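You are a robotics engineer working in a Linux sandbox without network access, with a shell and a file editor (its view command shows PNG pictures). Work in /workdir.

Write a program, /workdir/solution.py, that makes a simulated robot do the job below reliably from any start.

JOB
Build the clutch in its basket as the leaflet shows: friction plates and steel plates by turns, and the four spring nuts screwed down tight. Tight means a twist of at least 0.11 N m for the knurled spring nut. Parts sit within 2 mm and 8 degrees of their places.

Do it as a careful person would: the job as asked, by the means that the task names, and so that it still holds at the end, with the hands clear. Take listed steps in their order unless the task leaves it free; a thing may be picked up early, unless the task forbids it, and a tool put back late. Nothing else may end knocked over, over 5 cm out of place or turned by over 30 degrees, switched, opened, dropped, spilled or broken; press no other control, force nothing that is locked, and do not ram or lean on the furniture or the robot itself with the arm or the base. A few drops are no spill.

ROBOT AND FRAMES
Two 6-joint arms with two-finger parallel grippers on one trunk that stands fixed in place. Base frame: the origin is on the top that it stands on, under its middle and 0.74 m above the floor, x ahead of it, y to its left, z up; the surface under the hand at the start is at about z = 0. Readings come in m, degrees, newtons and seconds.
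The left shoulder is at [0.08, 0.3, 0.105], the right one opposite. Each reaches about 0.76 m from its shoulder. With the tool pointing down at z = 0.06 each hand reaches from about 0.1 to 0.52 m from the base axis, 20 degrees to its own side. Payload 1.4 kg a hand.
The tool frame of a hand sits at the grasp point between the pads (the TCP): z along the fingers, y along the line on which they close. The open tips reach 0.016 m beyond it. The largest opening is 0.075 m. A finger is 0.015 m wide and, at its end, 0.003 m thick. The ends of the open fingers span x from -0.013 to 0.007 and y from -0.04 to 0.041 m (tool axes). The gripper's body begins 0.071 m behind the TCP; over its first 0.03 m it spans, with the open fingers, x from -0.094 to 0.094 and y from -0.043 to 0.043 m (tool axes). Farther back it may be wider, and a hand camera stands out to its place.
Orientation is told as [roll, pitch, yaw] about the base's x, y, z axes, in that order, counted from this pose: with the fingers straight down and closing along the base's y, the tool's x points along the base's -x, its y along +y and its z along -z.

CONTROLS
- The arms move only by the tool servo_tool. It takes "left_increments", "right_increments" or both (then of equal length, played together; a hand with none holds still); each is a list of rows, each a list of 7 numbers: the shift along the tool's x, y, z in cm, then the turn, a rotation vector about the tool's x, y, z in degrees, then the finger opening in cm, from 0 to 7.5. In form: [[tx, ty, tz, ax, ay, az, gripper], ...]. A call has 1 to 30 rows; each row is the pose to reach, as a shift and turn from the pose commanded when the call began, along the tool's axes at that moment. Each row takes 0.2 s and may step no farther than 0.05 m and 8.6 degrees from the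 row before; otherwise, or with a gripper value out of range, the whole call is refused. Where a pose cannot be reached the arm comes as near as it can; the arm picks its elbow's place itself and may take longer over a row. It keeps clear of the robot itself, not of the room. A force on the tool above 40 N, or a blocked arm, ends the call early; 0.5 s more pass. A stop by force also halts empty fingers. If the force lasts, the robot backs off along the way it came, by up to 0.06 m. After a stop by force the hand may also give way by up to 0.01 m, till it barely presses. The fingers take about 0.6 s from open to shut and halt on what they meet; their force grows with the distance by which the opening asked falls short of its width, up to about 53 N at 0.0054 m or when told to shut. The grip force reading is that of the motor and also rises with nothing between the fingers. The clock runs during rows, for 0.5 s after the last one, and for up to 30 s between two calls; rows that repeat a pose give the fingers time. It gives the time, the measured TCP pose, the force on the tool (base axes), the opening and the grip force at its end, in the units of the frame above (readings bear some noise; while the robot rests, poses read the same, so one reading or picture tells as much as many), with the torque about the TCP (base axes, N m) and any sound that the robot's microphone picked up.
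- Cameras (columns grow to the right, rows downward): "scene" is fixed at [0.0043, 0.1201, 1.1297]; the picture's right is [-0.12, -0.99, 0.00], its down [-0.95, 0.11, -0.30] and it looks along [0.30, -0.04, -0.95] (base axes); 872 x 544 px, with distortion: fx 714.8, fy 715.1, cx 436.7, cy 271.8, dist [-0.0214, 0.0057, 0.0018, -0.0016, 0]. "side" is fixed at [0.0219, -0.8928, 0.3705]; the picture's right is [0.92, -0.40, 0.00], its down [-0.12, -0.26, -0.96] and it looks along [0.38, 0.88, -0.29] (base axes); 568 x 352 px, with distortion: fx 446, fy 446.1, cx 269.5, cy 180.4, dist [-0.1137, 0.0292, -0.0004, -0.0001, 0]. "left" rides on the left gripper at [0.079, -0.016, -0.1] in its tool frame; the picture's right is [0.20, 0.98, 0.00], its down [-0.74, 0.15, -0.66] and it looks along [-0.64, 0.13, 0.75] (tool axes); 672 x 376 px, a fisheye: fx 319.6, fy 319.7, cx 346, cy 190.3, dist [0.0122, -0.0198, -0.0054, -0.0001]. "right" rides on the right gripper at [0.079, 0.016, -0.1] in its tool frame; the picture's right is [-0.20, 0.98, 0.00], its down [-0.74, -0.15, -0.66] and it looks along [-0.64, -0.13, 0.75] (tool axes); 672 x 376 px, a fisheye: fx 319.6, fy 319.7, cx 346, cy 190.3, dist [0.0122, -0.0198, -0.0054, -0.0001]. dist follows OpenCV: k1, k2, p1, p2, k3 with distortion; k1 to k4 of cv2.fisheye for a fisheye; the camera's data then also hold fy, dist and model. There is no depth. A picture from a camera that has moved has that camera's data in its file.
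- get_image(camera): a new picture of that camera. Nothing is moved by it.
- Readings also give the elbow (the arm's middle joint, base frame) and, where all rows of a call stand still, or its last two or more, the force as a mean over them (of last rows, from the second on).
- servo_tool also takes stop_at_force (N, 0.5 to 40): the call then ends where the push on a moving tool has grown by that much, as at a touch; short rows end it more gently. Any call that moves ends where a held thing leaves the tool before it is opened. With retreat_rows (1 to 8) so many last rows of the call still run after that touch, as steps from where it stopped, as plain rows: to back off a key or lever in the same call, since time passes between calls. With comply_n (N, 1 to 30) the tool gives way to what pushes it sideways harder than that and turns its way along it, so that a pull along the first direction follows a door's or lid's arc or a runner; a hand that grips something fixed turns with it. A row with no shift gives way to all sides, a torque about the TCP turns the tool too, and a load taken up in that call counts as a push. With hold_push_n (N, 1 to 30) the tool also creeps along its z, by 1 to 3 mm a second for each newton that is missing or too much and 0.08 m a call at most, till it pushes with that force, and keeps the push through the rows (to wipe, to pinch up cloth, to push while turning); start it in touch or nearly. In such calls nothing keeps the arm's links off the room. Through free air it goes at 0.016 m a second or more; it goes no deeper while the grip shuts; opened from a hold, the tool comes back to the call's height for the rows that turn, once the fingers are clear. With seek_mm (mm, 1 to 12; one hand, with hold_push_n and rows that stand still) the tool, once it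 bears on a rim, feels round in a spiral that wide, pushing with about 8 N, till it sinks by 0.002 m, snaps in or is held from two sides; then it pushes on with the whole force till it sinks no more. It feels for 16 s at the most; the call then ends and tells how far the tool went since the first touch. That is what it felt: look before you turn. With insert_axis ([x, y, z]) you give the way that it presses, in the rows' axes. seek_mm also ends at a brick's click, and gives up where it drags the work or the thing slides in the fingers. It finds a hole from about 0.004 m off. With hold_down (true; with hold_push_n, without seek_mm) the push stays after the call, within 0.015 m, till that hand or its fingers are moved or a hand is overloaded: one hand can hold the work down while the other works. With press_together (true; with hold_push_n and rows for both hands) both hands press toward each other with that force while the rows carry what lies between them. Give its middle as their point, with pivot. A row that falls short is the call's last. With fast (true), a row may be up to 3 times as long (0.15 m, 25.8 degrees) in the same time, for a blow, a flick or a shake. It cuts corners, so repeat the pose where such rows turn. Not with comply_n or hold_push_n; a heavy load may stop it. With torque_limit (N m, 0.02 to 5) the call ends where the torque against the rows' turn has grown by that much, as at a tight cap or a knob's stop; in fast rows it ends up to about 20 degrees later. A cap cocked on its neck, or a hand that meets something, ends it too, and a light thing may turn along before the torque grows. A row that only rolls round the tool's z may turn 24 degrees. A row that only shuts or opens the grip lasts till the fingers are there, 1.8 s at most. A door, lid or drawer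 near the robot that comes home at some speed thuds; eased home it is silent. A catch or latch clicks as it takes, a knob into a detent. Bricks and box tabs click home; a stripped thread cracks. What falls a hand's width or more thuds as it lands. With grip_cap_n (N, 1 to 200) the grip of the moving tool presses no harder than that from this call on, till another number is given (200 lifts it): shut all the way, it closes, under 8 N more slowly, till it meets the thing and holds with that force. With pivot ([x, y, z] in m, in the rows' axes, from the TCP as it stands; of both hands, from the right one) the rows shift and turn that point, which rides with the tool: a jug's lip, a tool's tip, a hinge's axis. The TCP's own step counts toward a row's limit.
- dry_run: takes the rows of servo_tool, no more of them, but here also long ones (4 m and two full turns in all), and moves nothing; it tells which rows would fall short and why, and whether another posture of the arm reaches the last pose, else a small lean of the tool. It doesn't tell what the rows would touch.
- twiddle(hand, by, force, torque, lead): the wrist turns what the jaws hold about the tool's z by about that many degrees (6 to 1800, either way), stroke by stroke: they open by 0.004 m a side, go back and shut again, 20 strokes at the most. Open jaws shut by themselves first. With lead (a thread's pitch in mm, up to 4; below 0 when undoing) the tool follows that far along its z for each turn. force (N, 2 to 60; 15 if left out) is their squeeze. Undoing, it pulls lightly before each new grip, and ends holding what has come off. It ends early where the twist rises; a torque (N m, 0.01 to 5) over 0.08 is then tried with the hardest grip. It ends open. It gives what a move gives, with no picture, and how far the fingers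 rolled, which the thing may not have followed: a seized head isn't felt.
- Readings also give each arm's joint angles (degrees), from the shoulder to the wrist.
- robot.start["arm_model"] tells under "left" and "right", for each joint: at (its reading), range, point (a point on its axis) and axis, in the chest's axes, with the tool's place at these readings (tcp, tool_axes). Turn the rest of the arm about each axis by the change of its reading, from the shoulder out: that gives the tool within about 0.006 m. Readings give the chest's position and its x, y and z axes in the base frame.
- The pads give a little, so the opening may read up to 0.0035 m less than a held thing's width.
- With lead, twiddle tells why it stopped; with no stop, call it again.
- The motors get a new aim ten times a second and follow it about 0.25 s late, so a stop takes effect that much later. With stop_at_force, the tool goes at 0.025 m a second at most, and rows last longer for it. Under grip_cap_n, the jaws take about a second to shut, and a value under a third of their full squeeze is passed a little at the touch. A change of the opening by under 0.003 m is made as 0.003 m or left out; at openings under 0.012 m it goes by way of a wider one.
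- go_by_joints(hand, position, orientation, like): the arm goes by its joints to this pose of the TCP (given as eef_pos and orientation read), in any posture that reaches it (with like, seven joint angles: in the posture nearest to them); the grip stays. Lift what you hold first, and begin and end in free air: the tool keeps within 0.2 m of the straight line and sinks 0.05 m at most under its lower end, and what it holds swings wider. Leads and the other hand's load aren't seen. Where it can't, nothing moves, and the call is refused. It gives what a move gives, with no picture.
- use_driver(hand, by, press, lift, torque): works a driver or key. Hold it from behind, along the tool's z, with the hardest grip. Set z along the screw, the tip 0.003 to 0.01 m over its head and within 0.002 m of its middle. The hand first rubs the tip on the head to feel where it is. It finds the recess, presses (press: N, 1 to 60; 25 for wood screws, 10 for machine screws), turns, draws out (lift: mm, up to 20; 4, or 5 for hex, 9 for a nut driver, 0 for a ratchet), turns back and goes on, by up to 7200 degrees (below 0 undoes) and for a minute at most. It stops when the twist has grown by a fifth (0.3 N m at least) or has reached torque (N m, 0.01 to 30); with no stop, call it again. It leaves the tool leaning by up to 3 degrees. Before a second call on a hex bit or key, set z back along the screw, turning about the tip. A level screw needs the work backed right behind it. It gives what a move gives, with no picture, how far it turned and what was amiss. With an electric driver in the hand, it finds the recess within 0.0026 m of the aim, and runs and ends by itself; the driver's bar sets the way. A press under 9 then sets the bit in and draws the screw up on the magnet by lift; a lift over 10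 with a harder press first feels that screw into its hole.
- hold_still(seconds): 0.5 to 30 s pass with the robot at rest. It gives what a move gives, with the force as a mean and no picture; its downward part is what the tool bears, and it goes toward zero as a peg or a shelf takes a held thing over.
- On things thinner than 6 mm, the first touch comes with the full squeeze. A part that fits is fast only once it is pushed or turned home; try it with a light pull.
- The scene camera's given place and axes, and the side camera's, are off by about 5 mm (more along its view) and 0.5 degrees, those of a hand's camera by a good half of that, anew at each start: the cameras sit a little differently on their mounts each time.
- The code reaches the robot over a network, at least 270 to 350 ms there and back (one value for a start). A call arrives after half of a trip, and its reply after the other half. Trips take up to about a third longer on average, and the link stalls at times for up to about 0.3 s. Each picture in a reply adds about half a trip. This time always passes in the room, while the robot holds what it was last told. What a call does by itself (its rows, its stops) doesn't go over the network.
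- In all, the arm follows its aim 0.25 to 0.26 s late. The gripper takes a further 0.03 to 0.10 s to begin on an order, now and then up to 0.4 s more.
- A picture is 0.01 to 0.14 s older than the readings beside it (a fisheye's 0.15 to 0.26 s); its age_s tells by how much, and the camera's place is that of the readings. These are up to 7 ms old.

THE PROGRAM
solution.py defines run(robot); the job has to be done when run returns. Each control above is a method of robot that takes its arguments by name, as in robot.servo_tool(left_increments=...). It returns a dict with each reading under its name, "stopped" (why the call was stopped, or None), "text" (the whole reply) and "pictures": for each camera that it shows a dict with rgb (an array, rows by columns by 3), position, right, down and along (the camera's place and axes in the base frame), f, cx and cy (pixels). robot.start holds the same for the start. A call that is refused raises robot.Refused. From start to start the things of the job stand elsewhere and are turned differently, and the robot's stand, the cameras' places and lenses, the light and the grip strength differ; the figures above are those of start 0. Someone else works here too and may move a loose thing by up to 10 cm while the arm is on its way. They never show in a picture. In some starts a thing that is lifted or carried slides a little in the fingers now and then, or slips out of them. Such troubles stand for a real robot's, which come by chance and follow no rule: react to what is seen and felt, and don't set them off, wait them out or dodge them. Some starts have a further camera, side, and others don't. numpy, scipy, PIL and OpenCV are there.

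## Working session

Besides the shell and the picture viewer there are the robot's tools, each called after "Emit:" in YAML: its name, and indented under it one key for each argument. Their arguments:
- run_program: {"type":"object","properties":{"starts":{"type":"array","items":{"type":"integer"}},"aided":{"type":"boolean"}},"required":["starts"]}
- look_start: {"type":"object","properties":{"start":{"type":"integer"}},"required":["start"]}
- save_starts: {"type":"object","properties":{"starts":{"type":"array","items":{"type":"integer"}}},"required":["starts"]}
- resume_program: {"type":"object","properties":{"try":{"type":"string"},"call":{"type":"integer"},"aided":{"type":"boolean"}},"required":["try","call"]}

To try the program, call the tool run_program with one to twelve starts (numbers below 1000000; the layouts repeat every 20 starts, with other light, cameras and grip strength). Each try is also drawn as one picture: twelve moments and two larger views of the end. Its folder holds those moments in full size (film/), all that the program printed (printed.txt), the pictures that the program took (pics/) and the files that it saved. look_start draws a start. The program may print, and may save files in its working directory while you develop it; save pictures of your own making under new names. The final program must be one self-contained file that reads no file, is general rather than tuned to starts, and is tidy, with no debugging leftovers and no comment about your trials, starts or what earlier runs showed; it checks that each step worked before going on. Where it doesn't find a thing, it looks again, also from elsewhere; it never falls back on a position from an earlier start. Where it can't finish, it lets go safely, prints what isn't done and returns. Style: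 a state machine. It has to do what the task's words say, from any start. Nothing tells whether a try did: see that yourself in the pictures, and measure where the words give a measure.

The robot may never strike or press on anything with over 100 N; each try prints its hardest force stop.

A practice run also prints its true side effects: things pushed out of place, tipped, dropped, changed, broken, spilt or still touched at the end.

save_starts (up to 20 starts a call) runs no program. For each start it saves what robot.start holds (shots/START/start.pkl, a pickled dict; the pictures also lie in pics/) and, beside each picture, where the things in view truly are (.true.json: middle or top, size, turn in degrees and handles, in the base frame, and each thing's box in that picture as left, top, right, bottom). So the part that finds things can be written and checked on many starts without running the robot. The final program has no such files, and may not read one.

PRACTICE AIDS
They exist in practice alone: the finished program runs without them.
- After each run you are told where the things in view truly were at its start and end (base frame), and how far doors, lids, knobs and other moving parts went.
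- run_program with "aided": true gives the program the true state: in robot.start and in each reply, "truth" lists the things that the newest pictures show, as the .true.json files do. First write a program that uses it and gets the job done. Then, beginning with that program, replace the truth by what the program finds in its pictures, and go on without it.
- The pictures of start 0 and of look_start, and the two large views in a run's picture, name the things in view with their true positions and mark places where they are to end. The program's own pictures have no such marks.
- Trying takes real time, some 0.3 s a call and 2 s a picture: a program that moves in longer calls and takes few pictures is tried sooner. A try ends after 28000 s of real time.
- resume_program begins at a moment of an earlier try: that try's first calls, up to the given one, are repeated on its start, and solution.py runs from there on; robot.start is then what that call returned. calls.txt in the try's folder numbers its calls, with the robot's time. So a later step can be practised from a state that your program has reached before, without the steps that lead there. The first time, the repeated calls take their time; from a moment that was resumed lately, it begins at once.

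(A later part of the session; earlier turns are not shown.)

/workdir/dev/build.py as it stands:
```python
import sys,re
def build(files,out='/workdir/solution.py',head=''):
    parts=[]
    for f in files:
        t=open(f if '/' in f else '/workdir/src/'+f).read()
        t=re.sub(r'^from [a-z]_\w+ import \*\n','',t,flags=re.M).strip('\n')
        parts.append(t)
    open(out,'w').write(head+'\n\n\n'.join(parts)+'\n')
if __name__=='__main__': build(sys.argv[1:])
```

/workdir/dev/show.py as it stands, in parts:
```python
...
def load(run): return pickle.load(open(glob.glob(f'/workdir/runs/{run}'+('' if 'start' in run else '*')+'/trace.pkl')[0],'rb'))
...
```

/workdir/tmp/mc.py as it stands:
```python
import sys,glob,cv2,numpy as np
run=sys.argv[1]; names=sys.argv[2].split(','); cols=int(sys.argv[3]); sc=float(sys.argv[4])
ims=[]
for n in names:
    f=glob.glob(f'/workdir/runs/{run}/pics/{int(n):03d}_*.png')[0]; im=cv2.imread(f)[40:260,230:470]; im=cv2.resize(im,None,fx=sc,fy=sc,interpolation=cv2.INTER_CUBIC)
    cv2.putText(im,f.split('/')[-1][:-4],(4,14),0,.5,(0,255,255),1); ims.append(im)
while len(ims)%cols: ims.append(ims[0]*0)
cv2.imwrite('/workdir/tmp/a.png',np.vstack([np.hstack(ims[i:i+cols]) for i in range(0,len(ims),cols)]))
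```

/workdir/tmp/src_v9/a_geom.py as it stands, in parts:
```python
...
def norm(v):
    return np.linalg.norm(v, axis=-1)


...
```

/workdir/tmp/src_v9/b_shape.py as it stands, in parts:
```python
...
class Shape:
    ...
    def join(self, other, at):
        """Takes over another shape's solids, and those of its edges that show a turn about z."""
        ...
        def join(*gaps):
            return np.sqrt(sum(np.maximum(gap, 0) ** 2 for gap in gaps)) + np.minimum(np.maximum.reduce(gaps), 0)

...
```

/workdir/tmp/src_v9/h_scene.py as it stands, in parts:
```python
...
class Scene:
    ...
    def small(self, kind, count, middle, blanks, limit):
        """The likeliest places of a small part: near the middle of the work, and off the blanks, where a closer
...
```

View /workdir/tmp/a.png

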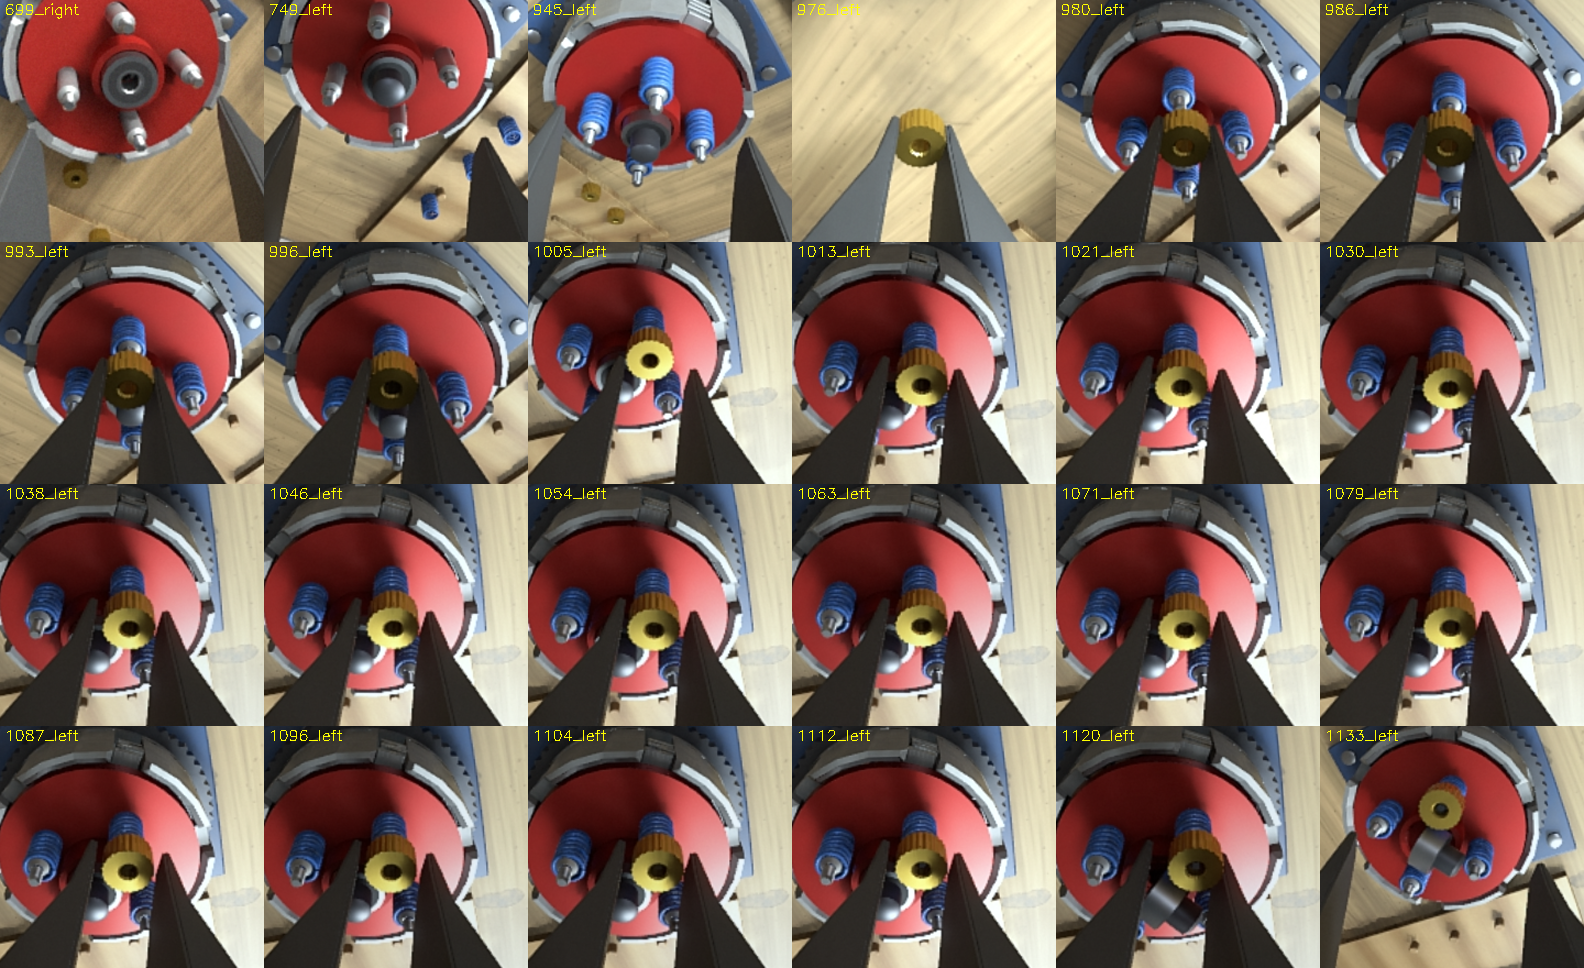

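```bash
cd /workdir; sed -n 1040,1085p runs/049_start322/calls.txt | tr '\n' ';'; echo; for n in 1096 1104 1112 1120 1133; do cat runs/049_start322/pics/${n}_left.json | tr -d '\n ' | cut -c1-330; echo; done; sed -n 1,70p src/k_hand.py; sed -n 103,231p src/k_hand.py; cat src/k_clutch.py; rm -f tmp/a.png; python3 tmp/mc.py 049_start322 1104,1112,1120,1133 4 1.7
```

```text
1040 2090.4 s servo_tool;1041 2092.3 s servo_tool;1042 2102.1 s servo_tool;1043 2103.7 s servo_tool;1044 2105.6 s servo_tool;1045 2111.8 s servo_tool;1046 2112.1 s get_image;1047 2114.7 s servo_tool;1048 2116.1 s servo_tool;1049 2117.9 s servo_tool;1050 2126.2 s servo_tool;1051 2127.8 s servo_tool;1052 2129.8 s servo_tool;1053 2136.2 s servo_tool;1054 2136.5 s get_image;1055 2139.1 s servo_tool;1056 2140.5 s servo_tool;1057 2142.3 s servo_tool;1058 2149.4 s servo_tool;1059 2151.0 s servo_tool;1060 2152.8 s servo_tool;1061 2157.8 s servo_tool;1062 2158.1 s get_image;1063 2160.9 s servo_tool;1064 2162.8 s servo_tool;1065 2165.0 s servo_tool;1066 2166.2 s servo_tool;1067 2168.0 s servo_tool;1068 2169.4 s servo_tool;1069 2171.0 s servo_tool;1070 2173.0 s servo_tool;1071 2175.6 s servo_tool;1072 2176.0 s dry_run;1073 2176.3 s dry_run;1074 2178.7 s servo_tool;1075 2179.1 s get_image;1076 2180.2 s dry_run;1077 2187.0 s servo_tool;1078 2188.8 s servo_tool;1079 2189.8 s go_by_joints;1080 2190.2 s get_image;1081 2191.1 s dry_run;1082 2191.7 s dry_run;1083 2198.5 s servo_tool;1084 2200.7 s servo_tool;1085 2201.0 s get_image;
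{"position":[0.2036,-0.0287,0.2233],"right":[-0.9322,0.3586,-0.0485],"down":[0.2517,0.7388,0.6252],"along":[0.26,0.5706,-0.779],"f":319.6,"cx":346.0,"cy":190.3,"fy":319.7,"dist":[0.0122,-0.0198,-0.0054,-0.0001],"model":"fisheye","age_s":0.193}

{"position":[0.2054,-0.029,0.2225],"right":[-0.9349,0.3512,-0.0497],"down":[0.2446,0.7397,0.6268],"along":[0.2569,0.5738,-0.7776],"f":319.6,"cx":346.0,"cy":190.3,"fy":319.7,"dist":[0.0122,-0.0198,-0.0054,-0.0001],"model":"fisheye","age_s":0.19}

{"position":[0.2061,-0.0293,0.2232],"right":[-0.9375,0.3449,-0.0469],"down":[0.2414,0.7411,0.6265],"along":[0.2508,0.576,-0.778],"f":319.6,"cx":346.0,"cy":190.3,"fy":319.7,"dist":[0.0122,-0.0198,-0.0054,-0.0001],"model":"fisheye","age_s":0.191}

{"position":[0.2106,-0.0269,0.2146],"right":[-0.9405,0.3357,-0.0517],"down":[0.2275,0.7355,0.6382],"along":[0.2523,0.5884,-0.7682],"f":319.6,"cx":346.0,"cy":190.3,"fy":319.7,"dist":[0.0122,-0.0198,-0.0054,-0.0001],"model":"fisheye","age_s":0.194}

{"position":[0.1755,0.012,0.2616],"right":[-0.8265,0.5092,-0.2401],"down":[0.3128,0.7699,0.5562],"along":[0.468,0.3847,-0.7956],"f":319.6,"cx":346.0,"cy":190.3,"fy":319.7,"dist":[0.0122,-0.0198,-0.0054,-0.0001],"model":"fisheye","age_s":0.197}

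from j_plan import *
from k_clutch import *


# ---------------------------------------------------------------- an arm at work

STANCES = np.array(np.meshgrid([-14, 0, 12, 25, 38], [-20, 0, 20], np.arange(-105, 106, 35), [170, 205, 250])).reshape(4, -1)


def clear_of_robot(tool):
    """A step forward, for a pose that is close to the arms' feet or the camera's pole."""
    return X * np.interp(tool[0, 3], [130, 200], [18, 0]) * (abs(tool[1, 3]) < 450)


class Hand(Arm):
    """An arm that finds its way among the things on the bench, looks at them and carries them."""

    def __init__(self, robot, side, things):
        super().__init__(robot, side)
        self.things = things
        self.load, self.held = None, None  # the part in the fingers, and its pose in the tool's frame
        self.margin = 35.0
        self.bays = [np.array([-100, self.sign * 590, 190.0]), np.array([20, self.sign * 540, 170.0])]
        self.parked = False

    def obstacles(self):
        return [thing for thing in self.things if thing is not self.load]

    def cloud(self):
        points = hand_cloud(max(self.width, self.grip))[0]
        return np.vstack([points, carry(self.held, self.load.kind.hull)]) if self.load else points

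    def go(self, path, **options):
        """Follows a path; where it is out of reach or blocked, the arm goes back the way it came."""
        self.parked, way = False, np.concatenate([[self.pose()], path])
        if not self.follow(path, **options):
            reason = self.reply["stopped"]
            if not reason and norm((path[-1] - self.pose())[:3, 3]) < 3 < norm((path[-1] - way[0])[:3, 3]):
                return
            if not reason:
                if not self.sure:
                    self.barred.append(self.q)
                if not self.follow(way[norm(self.joints(way) - self.q).argmin()::-1], free=False, pace=0.4):
                    self.back_out()
            raise Trouble(f"the {self.side} arm stopped short: {reason or 'out of reach or blocked'}")

    def back_out(self):
        """Leaves a spot that is too close to the robot itself, in the first direction that is clear."""
        for way in (Z, Z + X / 2, Z + X, Z / 2 + X, Z + Y, Z - Y, X):
            if not self.falls_short(shifted(self.pose(), [22 * unit(way)]))[0]:
                self.play(shifted(self.command, [22 * unit(way)] * 3))
                break

    def straight(self, goal, **options):
        self.go(self.eased(between(self.pose(), goal, np.linspace(0.2, 1, 5))), **options)

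    def arrive(self, goal, tolerance=1.3):
        """Goes straight to a pose; if it comes to rest beside it, it backs off and comes again, aiming off by that much."""
        aim = goal
        for attempt in range(4):
            if attempt:
                self.straight(aim @ frame(p=-12 * Z), pace=0.4, rest=0)
            run_up = norm(aim[:3, 3] - self.pose()[:3, 3]) > 6 or attempt
            self.straight(aim, pace=0.2, free=False)
            miss = goal[:3, 3] - self.pose()[:3, 3]
            if norm(miss) < tolerance + 0.3 * attempt:
                return
            aim = shifted(aim, np.clip(miss, -3, 3) * (0.8 if run_up else 0))

    def reaches(self, *goals, margin=4.0):
        return self.eased(path)

    def travel(self, goal):
        """Goes to a pose by the first route that is within reach."""
        for berth in (215, 260, 310, 360):
            path = self.route(goal, berth)
            if not self.falls_short(path[np.linspace(0, len(path) - 1, min(len(path), 30)).astype(int)]).any():
                break
        else:
            self.barred.append(self.joints(goal))
            raise Trouble(f"the {self.side} arm finds no way to {goal[:3, 3].round()}")
        pace = 0.7 if self.load else 1.0
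        if path[0, 2, 3] > self.pose()[2, 3] + 8:
            self.straight(path[0], pace=pace, rest=0)
        if path[-1, 2, 3] > goal[2, 3] + 8:
            self.go(path, pace=pace, rest=0)
            self.straight(goal, pace=0.5)
        else:
            self.go(np.concatenate([path[:-1], [goal]]), pace=pace)

    def facing(self, target, lean=0, sway=0, roll=0):
        heading = np.arctan2(*(target - self.chain.base)[1::-1])
        return about(Z, heading) @ about(Y, -lean * DEG) @ about(X, sway * DEG) @ about(Z, roll * DEG) @ DOWN

    def park(self):
        if not self.parked:
            self.travel(self.eased(frame(self.facing(self.bays[0], 10), self.bays[0])))
            self.parked = True
        if not self.sure:
            self.rejoin()

    def snap(self):
        return take_view(self, self.robot.get_image(camera=self.side)["pictures"][self.side])

    def stance(self, target, unlike=(), wish=None, farther=0):
        """A pose to look at a point from, if there is one: steeply and from another side than the given views, or as wished."""
        lean, sway, roll, distance = STANCES
        R = self.facing(target, lean, sway, roll)
        sight = R @ unit(np.array([-0.45, 0.09 * self.sign, 0.89]))
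        eyes = target - sight * (distance + farther)[:, None]
        poses = frame(R, eyes - R @ self.eye()[:3, 3])
        costs = 0.2 * awkwardness(self, poses, 50) + (distance - 170) / 60 + 0.5 * (lean < 0)
        if wish is None:
            costs += (np.arccos(-sight[:, 2]) / (45 * DEG)) ** 2 + 0.15 * norm(self.joints(poses) - self.q) + np.abs(sway) / 80
        else:
            costs += np.abs(lean - wish[0]) / 15 + np.abs(roll - wish[1]) / 35 + np.abs(sway) / 10
        for view in unlike:
            costs += np.maximum(45 - np.arccos(np.clip(sight @ unit(target - view.pose[:3, 3]), -1, 1)) / DEG, 0) / 10
        rays = target + (eyes - target)[:, None] * np.linspace(0.12, 0.8, 18)[:, None]
        tall = [thing for thing in self.things if thing.kind not in SMALL and norm((thing.at - target)[:2]) > 20]
        costs += 0.3 * (8 - gaps(tall, rays, 8).min(0))
        costs[gaps(self.obstacles(), carry(poses, self.cloud()), self.margin).min(0) < self.margin] = np.inf
        for k in np.argsort(costs)[:40]:
            if np.isfinite(costs[k] + self.strain(poses[k])) and self.reaches(poses[k]):
                return poses[k]
        return None

    def look(self, target, unlike=(), **options):
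        """Takes a picture of a point; gives None if this hand cannot."""
        pose = self.stance(target, unlike, **options)
        if pose is None:
            return None
        self.travel(pose)
        return self.snap()

    def settle(self, goal, point, tolerance):
        """Comes down to a pose, and again from above until this point of the tool is near enough its place."""
        for attempt in range(3):
            if attempt or self.pose()[2, 3] < goal[2, 3] + 4:
                self.straight(shifted(goal, 7 * Z), pace=0.25, rest=0)
            self.straight(goal, pace=0.12)
            miss = (carry(goal, point[None]) - carry(self.pose(), point[None]))[0]
            if norm(miss[:2]) < tolerance * (1 + 0.2 * attempt) and abs(miss[2]) < 2:
                return

    def squeeze(self, width):
        """Shuts the fingers gently on something this wide; tells whether they hold it."""
        self.set_grip(width + 2, 2)
        self.set_grip(0, 4)
        return self.holds(width)

    def holds(self, width):
        return self.grip == 0 and -4.5 < self.width - width < 2

    def take(self, thing, pose):
        self.load, self.held, self.bare_sag = thing, inv(self.pose()) @ pose, self.sag

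    def carried(self, pose):
        """How far the load has come from a pose."""
        return norm((self.pose() @ self.held - pose)[:3, 3])

    def circle(self, goal, radius):
        """Feels about in a spiral that ends at a pose."""
        angles = np.arange(0, 4 * np.pi, 0.5)
        spiral = about(Z, angles)[..., 0] * radius * np.sin(angles / 4)[:, None]
        self.go(shifted(goal, np.vstack([spiral, 0 * Z])), pace=0.04, free=False)

    def sink(self, goal, slack):
        """Lowers the load to a pose bit by bit, feeling about where it stays too far above; tells whether it came down."""
        height = max(self.pose()[2, 3] - goal[2, 3], 0.1)
        for aim in shifted(goal, np.linspace(height, 0, 2 + int(height // 13))[1:, None] * Z):
            self.straight(aim, pace=0.07, free=False)
            for radius in (2, 4):
                if self.pose()[2, 3] > aim[2, 3] + slack:
                    self.circle(aim, radius)
            if self.pose()[2, 3] > aim[2, 3] + slack:
                return False
        return True

    def twist(self, centres, grip, torque):
        """Turns what the fingers hold through these poses; gives the pose reached and whether the torque stopped it."""
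        stopped = not self.follow(shifted(centres @ grip, -1.5 * Z), free=False, torque_limit=torque)
        if stopped and "torque" not in (self.reply["stopped"] or ""):
            raise Trouble(f"the {self.side} arm stopped short in a turn")
        reached = np.abs(yaw_of(inv(centres @ grip @ frame(DOWN)) @ self.pose() @ frame(DOWN))).argmin()
        self.straight(centres[reached] @ grip, free=False, rest=0)
        return reached, stopped

    def let_go(self, opening, clear=0.0):
        """Opens the fingers and draws them straight back, until their tips are over the given height."""
        self.set_grip(opening, 6)
        if self.load:
            self.load.pose = self.pose() @ self.held
            self.load, self.sag = None, self.bare_sag
        tool = self.pose()
        back = max(25, (clear - carry(tool, Z[None] * TIP)[0, 2]) / max(-tool[2, 2], 0.5))
        self.straight(tool @ frame(p=-25 * Z), pace=0.25, rest=2 * (back == 25))
        if back > 25:
            self.straight(self.eased(shifted(tool @ frame(p=-25 * Z), (25 - back) * tool[2, 2] * Z)), pace=0.5)
from i_close import *


# ---------------------------------------------------------------- the clutch

THREAD = 6.0  # how far over its seat a nut rests on the stud before it is screwed down


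class Step:
    """A part and its seat on the basket. entry: the height over the seat at which it starts to engage;
    drops: the heights over the seat at which it may be let go; tolerance: how well it must be lined up."""

    def __init__(self, kind, seat, entry, drops, drop_cost, tolerance):
        self.kind, self.seat, self.entry = kind, seat, entry
        self.drops, self.drop_cost, self.tolerance = np.array(drops, float), drop_cost, tolerance
        self.rides = kind not in (SPACER, FRICTION)
        self.highest = int(entry - 4 * (kind is STEEL))


def leaflet_steps():
    steps = [Step(SPACER, level(z=36), 37, [1, 8, 15, 22, 28], 0.03, 1.2),
             Step(HUB, level(z=40), 30, [1, 6], 0.2, 1.0)]
    height = 44.5
    for kind in (FRICTION, STEEL) * 3 + (FRICTION,):
        steps.append(Step(kind, level(z=height), 70 - height, np.arange(70, 80) - height, 0.1, 0.8))
        height += 3 if kind is FRICTION else 2
    steps += [Step(PRESSURE, level(z=62.8), 41, [1, 6, 10, 14, 18, 22], 0.06, 1.0),
              Step(BEARING, level(z=86.8), 6, [0.5, 2], 0.3, 0.8),
              Step(PIN, level(z=92.8), 13, [0.5, 3, 6], 0.15, 0.6)]
    steps += [Step(SPRING, level(*post, 82), 33, [1, 6, 11, 16], 0.05, 1.0) for post in POSTS]
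    return steps + [Step(NUT, level(*post, 101), 9, [THREAD], 0, 0.7) for post in POSTS]


STEPS = leaflet_steps()
BORE = Shape()  # the bearing's inner ring, which the pin's head covers
BORE.ring(3.85, 0, 20)
BORE.ring(6.4, 0, 20)


class Clutch:
    """What is built so far. The hub, with all that rides on it, turns freely about the shaft by twist."""

    def __init__(self, basket):
        self.basket, self.parts, self.twist = basket, [], 0.0

    @property
    def step(self):
        return STEPS[len(self.parts)]

    def seat(self, step):
        return self.basket.pose @ level(yaw=self.twist * step.rides) @ step.seat

    def turn_to(self, twist):
        self.twist = twist
        for part, step in zip(self.parts, STEPS):
            part.pose, part.close = self.seat(step), True

    def add(self, part):
        self.parts.append(part)
        self.turn_to(self.twist)

    def hiders(self, offset):
        return [(part.kind.shape, offset @ part.pose) for part in [self.basket] + self.parts]

    def register(self, view, load=()):
        """Finds the basket and the hub's twist in a picture; gives what takes their poses to the hand's frame."""
        found = measure_large(BASKET, varied(self.basket.pose, (-4, 0, 4)), view, 9, hiders(self.parts) + list(load))
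        if found.score < 0.3:
            raise Trouble("the basket is not to be made out")
        offset, rotor = found.pose @ inv(self.basket.pose), Shape()
        for step in STEPS[1:len(self.parts)]:
            if step.rides:
                rotor.join(step.kind.shape, step.seat[:3, 3])
        if not len(rotor.points):
            return offset
        others = self.hiders(offset)[:1] + list(load)
        guesses = found.pose @ level(yaw=self.twist + np.arange(-24, 25, 2) * DEG)
        guess = max(guesses, key=lambda T: view.likeness(rotor, T, others))
        turned = fit(rotor, guess, [view], [0.1, 0.1, 0.1, 0.001, 0.001, 0.05], (3, 2, 1.5, 1.5), others)
        if turned.score > 0.3 and turned.count > 40:
            self.turn_to(yaw_of(inv(found.pose) @ turned.pose))
        return offset

    def find_due(self, view):
        """Looks for the part that is due at and over its seat; gives the seat and the fit, in the hand's frame."""
        kind = self.step.kind
        offset = self.register(view, [(kind.shape, self.seat(self.step))] if kind in (HUB, *PLATES) else [])
        seat, others = offset @ self.seat(self.step), self.hiders(offset)
        if kind in LARGE:
            turns = np.arange(-kind.period / 2, kind.period / 2, 5 * DEG) / DEG
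            guesses = varied(seat, range(0, self.step.highest, 4), (0,), (0, 7, 14)) + varied(seat, [self.step.highest], turns)
            astray = measure_large(kind, guesses, view, 3, others, [3, 3, 3, 0.05, 0.05, 0.05])
            seated = measure_large(kind, varied(seat, turns=(-2, 0, 2)), view, 1.5, others, [1, 1, 1, 0.01, 0.01, 0.03])
            found = seated if seated.score > astray.score - 0.03 else astray
        else:
            fits = [fit(kind.shape, seat @ level(z=rise), [view], [0.3, 0.3, 3, 0.02, 0.02, 0.001], (3, 2, 2, 1.5), others)
                    for rise in range(0, 13, 2)]
            found = max(fits, key=lambda found: found.score)
        found.score *= has_colour(kind, found.pose, view, others)
        if kind is BEARING:
            found.score *= view.likeness(BORE, found.pose @ level(z=6)) > 0.18
        elif kind is PIN:
            found.score *= view.likeness(BORE, seat) < 0.16
        return seat, found
```

View /workdir/tmp/a.png

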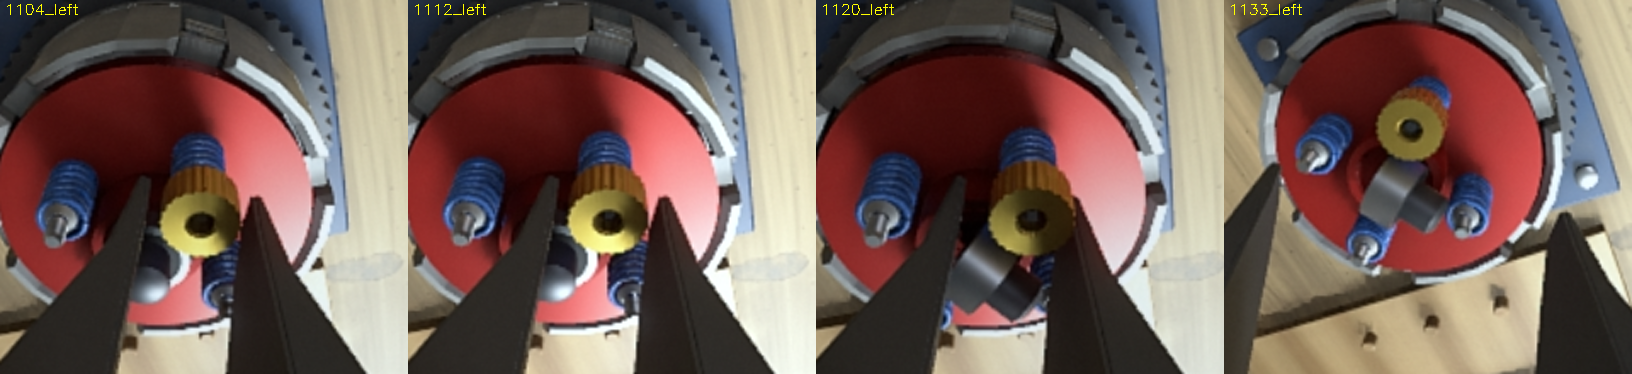

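```bash
cd /workdir; cat src/e_arm.py; cat src/d_hand.py; cat > tmp/dip.py <<'EOF'
import sys,glob,json,numpy as np
for d in sorted(glob.glob(f'/workdir/runs/{sys.argv[1]}_start*')):
    L=sorted((int(f.split('/')[-1].split('_')[0]),f.split('_')[-1][:-5],f) for f in glob.glob(d+'/pics/*.json') if 'true' not in f)
    groups=[[]]
    for n,c,f in L:
        if c=='scene': groups.append([])
        elif c!='side':
            j=json.load(open(f)); groups[-1].append((n,c,np.array(j['position'])*1000+0*np.array(j['along'])))
    out=[]
    for g in groups:
        if len(g)>16:
            P=np.array([x[2] for x in g]); D=np.diff(P,axis=0); small=np.linalg.norm(D,axis=1)<14
            ks=[k for k in range(len(D)) if small[k] and k>9]
            if ks:
                k=ks[-1]; out.append('%d%s %s other z[%.1f %.1f]'%(g[k+1][0],g[k][1][0],D[k].round(1),min(D[j][2] for j in ks[:-1] or ks),max(D[j][2] for j in ks[:-1] or ks)))
    print(d[-3:],' | '.join(out))
EOF
python3 tmp/dip.py 049; python3 tmp/dip.py 043
```

```text
from c_view import *
from d_kin import *


# ---------------------------------------------------------------- moving an arm

STICK = np.array([0.2, 0.52, 0.33, 0.2, 0.33, 0.26]) * DEG  # lag of a moving joint, from friction
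ROW_SHIFT, ROW_TURN = 32.0, 7.0 * DEG
OPEN = 75.0


class Arm:
    """Takes true poses, and makes up for the errors of the readings and for the joints' friction.

    errors: shift and turn of the base (6), zero offsets (6) and give under weight (6) of the
    joints, shift of the fingers (3), shift and turn of the camera on its mount (6).
    """

    def __init__(self, robot, side):
        self.robot, self.side = robot, side
        self.sign = 1 if side == "left" else -1
        self.chain = Chain(robot.start["arm_model"][side], np.array(robot.start["chest position"]))
        self.errors = np.zeros(27)
        self.sag = np.zeros(6)
        self.grip = OPEN
        self.barred = []  # postures in which the arm would meet the robot itself
        self.read(robot.start)
        self.mount = inv(self.chain.pose(self.q)) @ camera_frame(robot.start["pictures"][side])
        self.command, self.sure = None, False

    def read(self, reply):
        turn = Rot.from_euler("xyz", reply[self.side + "_orientation"], degrees=True).as_matrix()
        self.q = self.chain.joints(frame(turn @ DOWN, np.array(reply[self.side + "_eef_pos"]) * 1000))
        self.width = reply[self.side + "_gripper_width"] * 1000
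        self.reply = reply

    def footing(self, errors):
        return frame(p=self.chain.base) @ from_twist(errors[..., :6]) @ frame(p=-self.chain.base)

    def pose(self, q=None, errors=None):
        q = self.q if q is None else q
        errors = self.errors if errors is None else errors
        true = q + errors[..., 6:12] + errors[..., 12:18] * self.chain.weight(q)
        return self.footing(errors) @ self.chain.pose(true) @ frame(p=errors[..., 18:21])

    def eye(self, errors=None):
        """The camera's pose in the tool's frame."""
        return self.mount @ from_twist((self.errors if errors is None else errors)[..., 21:])

    def joints(self, T):
        true = self.chain.joints(inv(self.footing(self.errors)) @ T @ frame(p=-self.errors[18:21])) - self.errors[6:12]
        return true - self.errors[12:18] * self.chain.weight(true)

    def eased(self, T):
        """Leans the tool outward about its grasp point as far as the wrist and the elbow need."""
        for _ in range(6):
            q = self.joints(T)
            excess = np.maximum(q[..., 3] - self.chain.high[3] + 4 * DEG, 0.3 * (28 * DEG - q[..., 2])).clip(0)
            T = frame(rotation(-excess[..., None] * about(Z, q[..., 0])[..., 1]) @ T[..., :3, :3], T[..., :3, 3])
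        return T

    def strain(self, T):
        """What it costs to come near the joints' ends or a barred posture; infinite beyond them."""
        q = self.joints(T)
        margin = np.minimum(self.chain.margin(q), 0.4 * (q[..., 2] - 24 * DEG)) / DEG
        for posture in self.barred:
            margin = np.minimum(margin, 0.4 * norm(q - posture) / DEG)
        return np.where(margin > 2.5, np.maximum(8 - margin, 0) ** 2 / 60, np.inf)

    def rejoin(self):
        """Gives the arm a known command again; only in free air."""
        goal = self.eased(self.chain.pose(self.q))
        angles = Rot.from_matrix(goal[:3, :3] @ DOWN).as_euler("xyz", degrees=True)
        self.read(self.robot.go_by_joints(hand=self.side, position=(goal[:3, 3] / 1000).tolist(),
                                          orientation=angles.tolist()))
        self.command, self.sure = goal, True

    def rows(self, commands):
        steps, last = to_twist(inv(self.command) @ commands), np.zeros(3)
        for turn in steps[:, 3:]:  # turns run on smoothly beyond half a circle
            last = turn[:] = min(turn, turn - 2 * np.pi * unit(turn), key=lambda vector: norm(vector - last))
        rows = np.c_[steps[:, :3] / 10, steps[:, 3:] / DEG, np.full(len(commands), self.grip / 10)]
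        return {self.side + "_increments": rows.tolist()}

    def falls_short(self, poses):
        """For each of up to 30 true poses on a way, whether the robot's own check finds it out of reach."""
        text = self.robot.dry_run(**self.rows(self.chain.pose(self.joints(poses) + self.sag)))["text"]
        numbers = re.findall(r"\d+", "".join(re.findall(r"fall short: row ([\d, ]+)", text)))
        return np.isin(np.arange(len(poses)) + 1, np.array(numbers, int))

    def play(self, commands, **options):
        """Sends poses as rows, after as many as lead to the first; tells whether they all ran."""
        gap = to_twist(inv(self.command) @ commands[0])
        count = int(max(norm(gap[:3]) / (1.3 * ROW_SHIFT), norm(gap[3:]) / (1.15 * ROW_TURN)))
        if count:
            commands = np.concatenate([between(self.command, commands[0], np.arange(1, count + 1) / (count + 1)), commands])
        for first in range(0, len(commands), 30):
            part = commands[first:first + 30]
            self.read(self.robot.servo_tool(**self.rows(part), **options))
            self.command = part[-1]
            if self.reply["stopped"] or "out of reach" in self.reply["text"]:
                self.command, self.sure = self.chain.pose(self.q), False
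                return False
            lag = to_twist(inv(self.command) @ self.chain.pose(self.q))
            if norm(lag[:3]) > 28 or norm(lag[3:]) > 6 * DEG:
                return False
        return True

    def follow(self, path, free=True, pace=1.0, rest=2, **options):
        """Moves through true poses; in free air the lag that is left teaches the joints' sag."""
        before = self.q
        wanted = np.vstack([before, self.joints(np.reshape(path, (-1, 4, 4)))])
        poses = self.chain.pose(wanted)
        legs = to_twist(inv(poses[:-1]) @ poses[1:])
        length = np.r_[0, np.cumsum(np.maximum(norm(legs[:, :3]) / ROW_SHIFT, norm(legs[:, 3:]) / ROW_TURN) + 1e-6)]
        count = int(np.ceil(length[-1] / pace))
        marks = np.r_[0, 0.3, np.arange(1, count + 1), count + 0.5, count + 0.8] / (count + 0.8) * length[-1]
        wanted = np.stack([np.interp(marks, length, column) for column in wanted.T], 1)
        lead, leads = np.zeros(6), []
        for step in np.diff(wanted, axis=0):
            lead = np.clip(lead + step / (0.12 * DEG), -1, 1)
            leads.append(lead)
        commands = np.clip(wanted[1:] + self.sag + STICK * leads, self.chain.low + 0.3 * DEG, self.chain.high - 0.3 * DEG)
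        commands = np.vstack([commands] + [commands[-1]] * rest)
        if not self.play(self.chain.pose(commands), **options):
            return False
        if free and rest:
            lag = commands[-1] - self.q
            moved = np.abs(self.q - before) > 0.15 * DEG
            self.sag = np.where(moved, self.sag + 0.6 * (lag - STICK * lead - self.sag),
                                np.clip(self.sag, lag - STICK, lag + STICK)).clip(-2.5 * DEG, 2.5 * DEG)
        return True

    def set_grip(self, opening, rows=4, **options):
        self.grip = float(np.clip(opening, 0, OPEN))
        return self.play(np.array([self.command] * rows), **options)
from c_view import *


# ---------------------------------------------------------------- the gripper, in the tool's frame

TIP = 15.5
FINGER = np.array([  # z, x of the far edge, thickness; the edge beside the camera is straight
    [TIP, -5.9, 2.5], [14.0, -7.3, 3.0], [-1.85, -22.5, 5.8], [-5.85, -26.3, 6.5], [-11.3, -30.6, 7.5],
    [-27.85, -43.7, 14.4], [-45.85, -60.0, 21.9], [-54.0, -70.0, 27.0], [-71.0, -90.0, 22.0]])
FINGER_BACK = 5.7


def finger_slice(z, width, side):
    """The corners of a finger's cross-section: inner back, outer back, outer far, inner far."""
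    far, thick = (np.interp(-z, -FINGER[:, 0], FINGER[:, k]) for k in (1, 2))
    inner, outer = side * (width / 2 - 0.1 + (16 - z) * 0.041), side * (width / 2 + thick)
    return np.array([[FINGER_BACK, inner, z], [FINGER_BACK, outer, z], [far, outer, z], [far, inner, z]])


def finger_outline(width, eye_y):
    s = Shape()
    for side in (1, -1):
        slices = [finger_slice(z, width, side) for z in FINGER[:7, 0]]
        for a, b in zip(slices, slices[1:]):
            s.line(a[1], b[1], 2 + int(a[0, 2] - b[0, 2]) // 3)
        s.line(slices[0][0] + side * 0.5 * Y, slices[0][1] - side * Y, 4)
        if width / 2 - side * eye_y > 7:
            for a, b in ((slices[0][0], slices[0][3]), (slices[0][3], slices[3][3]), (slices[3][3], slices[5][3])):
                s.line(a, b, 8)
        elif width / 2 - side * eye_y < -3:
            s.line(slices[0][0], slices[5][0], 12)
    return s


def cover_hand(view, eye, width):
    """Takes the gripper and the lens's dark corners out of a hand camera's picture."""
    view.free[:] = 0
    cv2.circle(view.free, view.centre.astype(int), int(1.02 * view.focal[0]), 1, -1)
    for side in (1, -1):
        corners = [view.lens(carry(inv(eye), finger_slice(z, width, side))) for z in FINGER[:, 0]]
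        for a, b in zip(corners, corners[1:]):
            view.cover(np.vstack([a, b]), 6)
    body = np.array([[x, y, z] for x in (-94, -40, 0) for y in np.linspace(-50, 50, 5) for z in (-63, -100)])
    view.cover(view.lens(carry(inv(eye), body)))


def hand_points(width):
    """Points on the fingers, and on the gripper's body, camera and wrist."""
    fingers = []
    for side in (1, -1):
        for z in (TIP, 11, 5, -2, -8, -14, -20, -30, -45, -60):
            a, b, c, d = finger_slice(z, width, side)
            share = np.linspace(0, 1, 3 if z > 8 else 5 if z > -5 else 7)[:, None]
            fingers += [b + (c - b) * share, a + (d - a) * share[[0, 1, -1]]]
        fingers += [finger_slice(z, width, side)[1:] for z in (-5, -11, -17, -23, -27, -34, -38, -41, -49, -53)]
    body = [[x, y, -68] for x in (-94, -70, -45, -20, 5) for y in (-45, -22, 0, 22, 45)]
    body += [[x, y, z] for x, z in ((-94, -130), (-80, -200), (-44, -240), (5, -200)) for y in (-40, 0, 40)]
    body += [[x, y, z] for x, z in ((66, -90), (96, -86), (108, -115)) for y in (-36, 0, 36)]
    return np.vstack(fingers), np.array(body, float)
312 1128r [ 1.4  0.  -0.5] other z[-2.6 2.1] | 1326r [-3.6  0.3  1.3] other z[-2.4 2.3] | 1532r [-5.7 -3.  -0.5] other z[-3.0 2.1] | 1766l [ 0.6  0.3 -0.8] other z[-3.3 3.8]
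313 1140l [-2.3  0.1 -0.2] other z[-1.4 1.4] | 1317r [ 0.1  0.6 -2.1] other z[-2.3 1.6] | 1673r [  2.4  -2.9 -10.2] other z[-10.7 3.4] | 1870r [ 4.   4.8 -2.1] other z[-4.8 2.9]
314 1197l [-0.4 -0.8 -2.5] other z[-1.1 0.6] | 1383r [-1.2  1.  -3. ] other z[-1.3 0.9] | 1572r [-1.8 -0.9 -0.8] other z[-2.6 1.1] | 1753l [-2.8  0.1 -1.6] other z[-1.5 0.9]
315 1099l [-2.9  1.5 -1.9] other z[-2.0 0.8] | 1289l [-2.7  2.3 -0.6] other z[-3.1 1.1] | 1464l [ 1.  -2.1 -0.6] other z[-1.3 0.9] | 1659l [-0.2  1.5 -0.9] other z[-1.6 0.5]
316 1101l [-0.5  0.3  0.8] other z[-1.4 1.8] | 1297l [ 4.5 -3.2  0. ] other z[-1.9 1.2] | 1491l [-0.3 -1.4 -0.9] other z[-2.3 1.4] | 1696l [ 1.6  2.2 -2.1] other z[-2.2 2.0]
317 1105l [-1.8  2.  -2. ] other z[-1.9 0.7] | 1296l [-10.1   4.5  -1.5] other z[-2.2 1.6] | 1532l [-10.   -0.8  -1.1] other z[-7.7 2.0] | 1730l [ 0.  -0.6 -0.4] other z[-2.4 1.7]
318 1134l [-1.3 -0.5  0.2] other z[-2.6 2.0] | 1314l [ 2.3  0.6 -0.8] other z[-2.0 1.3] | 1512l [-1.7  1.3 -0.3] other z[-3.1 2.5] | 1707l [-0.2 -0.1 -0.1] other z[-1.7 1.0]
319 1160l [ 0.9  4.2 -5.4] other z[-3.4 1.8] | 1357l [-1.2  1.1  0.3] other z[-4.0 1.9] | 1551l [-0.7  0.9  0.1] other z[-3.0 0.8] | 1731l [-1.2  0.3 -1. ] other z[-2.1 1.3]
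320 1065l [ 0.9  0.  -0.6] other z[-1.3 0.2] | 1240r [-1.6 -1.3  2.7] other z[-3.7 2.2] | 1438l [-1.3  0.  -1.7] other z[-1.6 1.2] | 1632l [-1.  -3.7 -0.3] other z[-2.4 0.6]
321 1158l [ 0.8 -1.2  0.1] other z[-8.7 12.7] | 1419l [ 1.1 -0.3  2.3] other z[-4.8 4.0] | 1603r [-1.4 -0.9  0.1] other z[-2.3 2.6] | 1786r [-2.   1.  -0.1] other z[-2.1 0.7] | 1974r [ 2.6  1.4 -2.2] other z[-3.5 1.8] | 2190r [-0.8 -1.2 -0.6] other z[-2.0 3.4]
322 1120l [ 4.5  2.4 -8.6] other z[-1.6 1.5] | 1299l [-3.7 -1.1  1.5] other z[-1.9 0.4] | 1483l [-0.9 -0.6 -0.9] other z[-2.5 1.0] | 1684l [-4.6  3.5 -2.5] other z[-2.5 1.4]
323 1438r [ 2.1  0.6 -0.3] other z[-6.7 4.3] | 1631r [ 0.7  0.7 -1.9] other z[-1.3 1.3] | 1815r [-2.1 -0.8 -1.5] other z[-2.2 1.8] | 2008r [-6.2 -6.9  1.2] other z[-3.5 2.3]
300 1070l [ 0.4  1.4 -1.7] other z[-1.7 0.9] | 1260r [ 1.  -2.3  0.2] other z[-4.1 2.8] | 1471l [ 0.4  2.1 -0.9] other z[-2.2 1.9] | 1666l [ 0.7 -0.1  0. ] other z[-1.7 0.4]
301 1260r [ 1.   1.1 -0.1] other z[-1.7 1.6] | 1440r [-0.3  0.2  0.6] other z[-1.5 0.8] | 1621r [-6.   0.5  0.8] other z[-0.9 0.2] | 1808r [-4.1 -3.4  0.5] other z[-2.0 1.3]
302 
303 1350r [-1.2 -3.   1. ] other z[-11.6 1.6] | 1546r [-0.3  1.5 -0.6] other z[-1.4 1.2] | 1727r [ 1.1 -0.1  0.5] other z[-2.8 1.3] | 1912r [-0.5 -0.3 -0.9] other z[-2.9 1.2]
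304 1064l [-0.6  1.3 -1.4] other z[-2.4 1.0] | 1264l [-1.3  1.4  0.4] other z[-1.6 1.7] | 1455l [ 1.7  1.1 -0.1] other z[-1.6 0.7] | 1640l [ 0.3  0.4 -2.4] other z[-2.7 1.4]
305 956l [ 0.  -0.2  0.7] other z[-5.9 1.0] | 1278l [-0.3  3.6 -0.6] other z[-2.1 1.2] | 1464l [-1.4  2.2 -1. ] other z[-1.8 1.0] | 1651l [ 0.6 -0.7 -1.8] other z[-2.1 2.9] | 1841l [ 2.4  2.5 -0.2] other z[-2.6 1.8]
306 1184l [-0.8  0.8 -2.8] other z[-1.7 1.9] | 1374l [1.9 0.6 0.8] other z[-2.8 1.9] | 1572l [0.2 1.2 0.5] other z[-2.4 1.6] | 1774l [-1.7 -2.  -1. ] other z[-1.9 1.0]
307 1084l [ 1.6 -0.2 -1. ] other z[-1.6 0.7] | 1265r [ 3.7 -0.8  4.4] other z[-1.9 0.6] | 1450r [-1.8 -1.3  0. ] other z[-2.3 0.9] | 1646r [ 2.4 -0.8  1.3] other z[-2.3 0.7]
308 1116l [-1.6  1.  -2.5] other z[-1.7 1.0] | 1295l [ 0.   0.4 -0.7] other z[-1.4 1.7] | 1470l [ 0.5 -2.1 -1. ] other z[-2.6 1.9] | 1655l [-0.9  0.4 -1.7] other z[-1.6 1.6]
309 1152l [-3.1  1.3 -0.8] other z[-2.0 1.2] | 1337l [-1.7  2.   0.6] other z[-2.5 3.3] | 1548r [-2.2 -1.2 -0.1] other z[-2.5 1.8] | 1748l [-1.7  1.5 -1.4] other z[-1.6 1.7]
310 1092l [ 0.   4.7 -1.5] other z[-2.1 1.8] | 1285l [-0.5  1.  -0.2] other z[-1.3 0.5] | 1466l [-0.1 -3.6  0.3] other z[-1.1 0.6] | 1646l [-0.6  0.4 -0.1] other z[-1.2 0.7]
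311 1125l [ 1.2  2.1 -1.4] other z[-3.5 2.0] | 1307r [-9.2  5.2  2.5] other z[-2.3 1.6] | 1505l [-10.2   0.2  -0.8] other z[-2.3 1.4] | 1981r [-1.2 -1.8  1.2] other z[-2.4 2.1]
```

```bash
cd /workdir; ls runs | tail -70 | tr '\n' ' '; ls runs/040_* | head -20; f=$(ls -d runs/040_* | head -1); grep -n -i "torque" $f/moves.txt | head -5 | cut -c1-400; cat dev/mk.py | head -80; ls dev
```

```text
037_start116 037_start136 037_start36 038_start203 038_start206 038_start207 038_start209 038_start210 038_start211 038_start213 038_start214 038_start215 038_start216 038_start217 038_start231 039_start160 039_start161 039_start162 039_start163 039_start164 039_start165 039_start168 039_start169 039_start172 039_start174 039_start178 039_start179 040_start180 040_start181 040_start182 040_start183 040_start184 040_start185 040_start186 040_start187 040_start188 040_start192 040_start198 040_start199 041_start184 042_start185 043_start300 043_start301 043_start302 043_start303 043_start304 043_start305 043_start306 043_start307 043_start308 043_start309 043_start310 043_start311 044_start302 045_start302 046_start302 047_start231 048_start302 049_start312 049_start313 049_start314 049_start315 049_start316 049_start317 049_start318 049_start319 049_start320 049_start321 049_start322 049_start323 runs/040_start180:
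calls.txt
film
film.png
moves.txt
pics
printed.txt
solution.py
trace.pkl
trace.txt

runs/040_start181:
calls.txt
film
film.png
moves.txt
pics
printed.txt
solution.py
trace.pkl
"""mk.py [stop=N] [resume=RUN:call] [exp=file] | final"""
import sys,glob,os,re,pickle,base64; sys.path.insert(0,'/workdir/dev')
from build import build
files=sorted(os.path.basename(f) for f in glob.glob('/workdir/src/?_*.py'))
o=dict(a.split('=') for a in sys.argv[1:] if '=' in a)
head=open('/workdir/src/head.txt').read() if os.path.exists('/workdir/src/head.txt') else ''
if 'final' in sys.argv: build(files,head=head); sys.exit()
src=''.join(open('/workdir/src/'+f).read() for f in files if f>='l')
names=sorted(set(re.findall(r'(?:return|else|state =|state=|or) self\.(\w+)\b(?![(.\[])',src))&set(re.findall(r'def (\w+)\(self\):',src))-set(re.findall(r'@property\n\s+def (\w+)',src)))
res=None
if 'resume' in o:
    run,call=o['resume'].split(':'); S=pickle.load(open(glob.glob(f'/workdir/runs/{run}*/trace.pkl')[0],'rb'))['states']
    s=next(s for s in S if s[0]==int(call) and s[1]==o.get('state',s[1])); res=(s[0],o.get('goto',s[1]),base64.b64encode(s[3]).decode()); print('resume at',s[:3])
open('/workdir/tmp/cfg.py','w').write(f"STOP_AT={o.get('stop',99)}\nSTATE_NAMES={names}\nRESUME={res!r}\n"+(open(o['exp']).read() if 'exp' in o else ''))
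build(files+['/workdir/tmp/cfg.py','/workdir/dev/trace.py']); print(names)
build.py
cal.pkl
cal1.py
cal2.py
ds.py
fing0.py
fing1.py
fing2.pkl
fing2.py
geo1.py
geo2.py
geofit.py
kin.py
lib0.py
mk.py
mont.py
obs1.py
obs_003_start0.pkl
obs_004_start5.pkl
obs_005_start5.pkl
par.pkl
shapes0.py
show.py
small.py
st.py
trace.py
tsmall.py
v0.py
x1.py
x2.py
x3.py
x4.py
```

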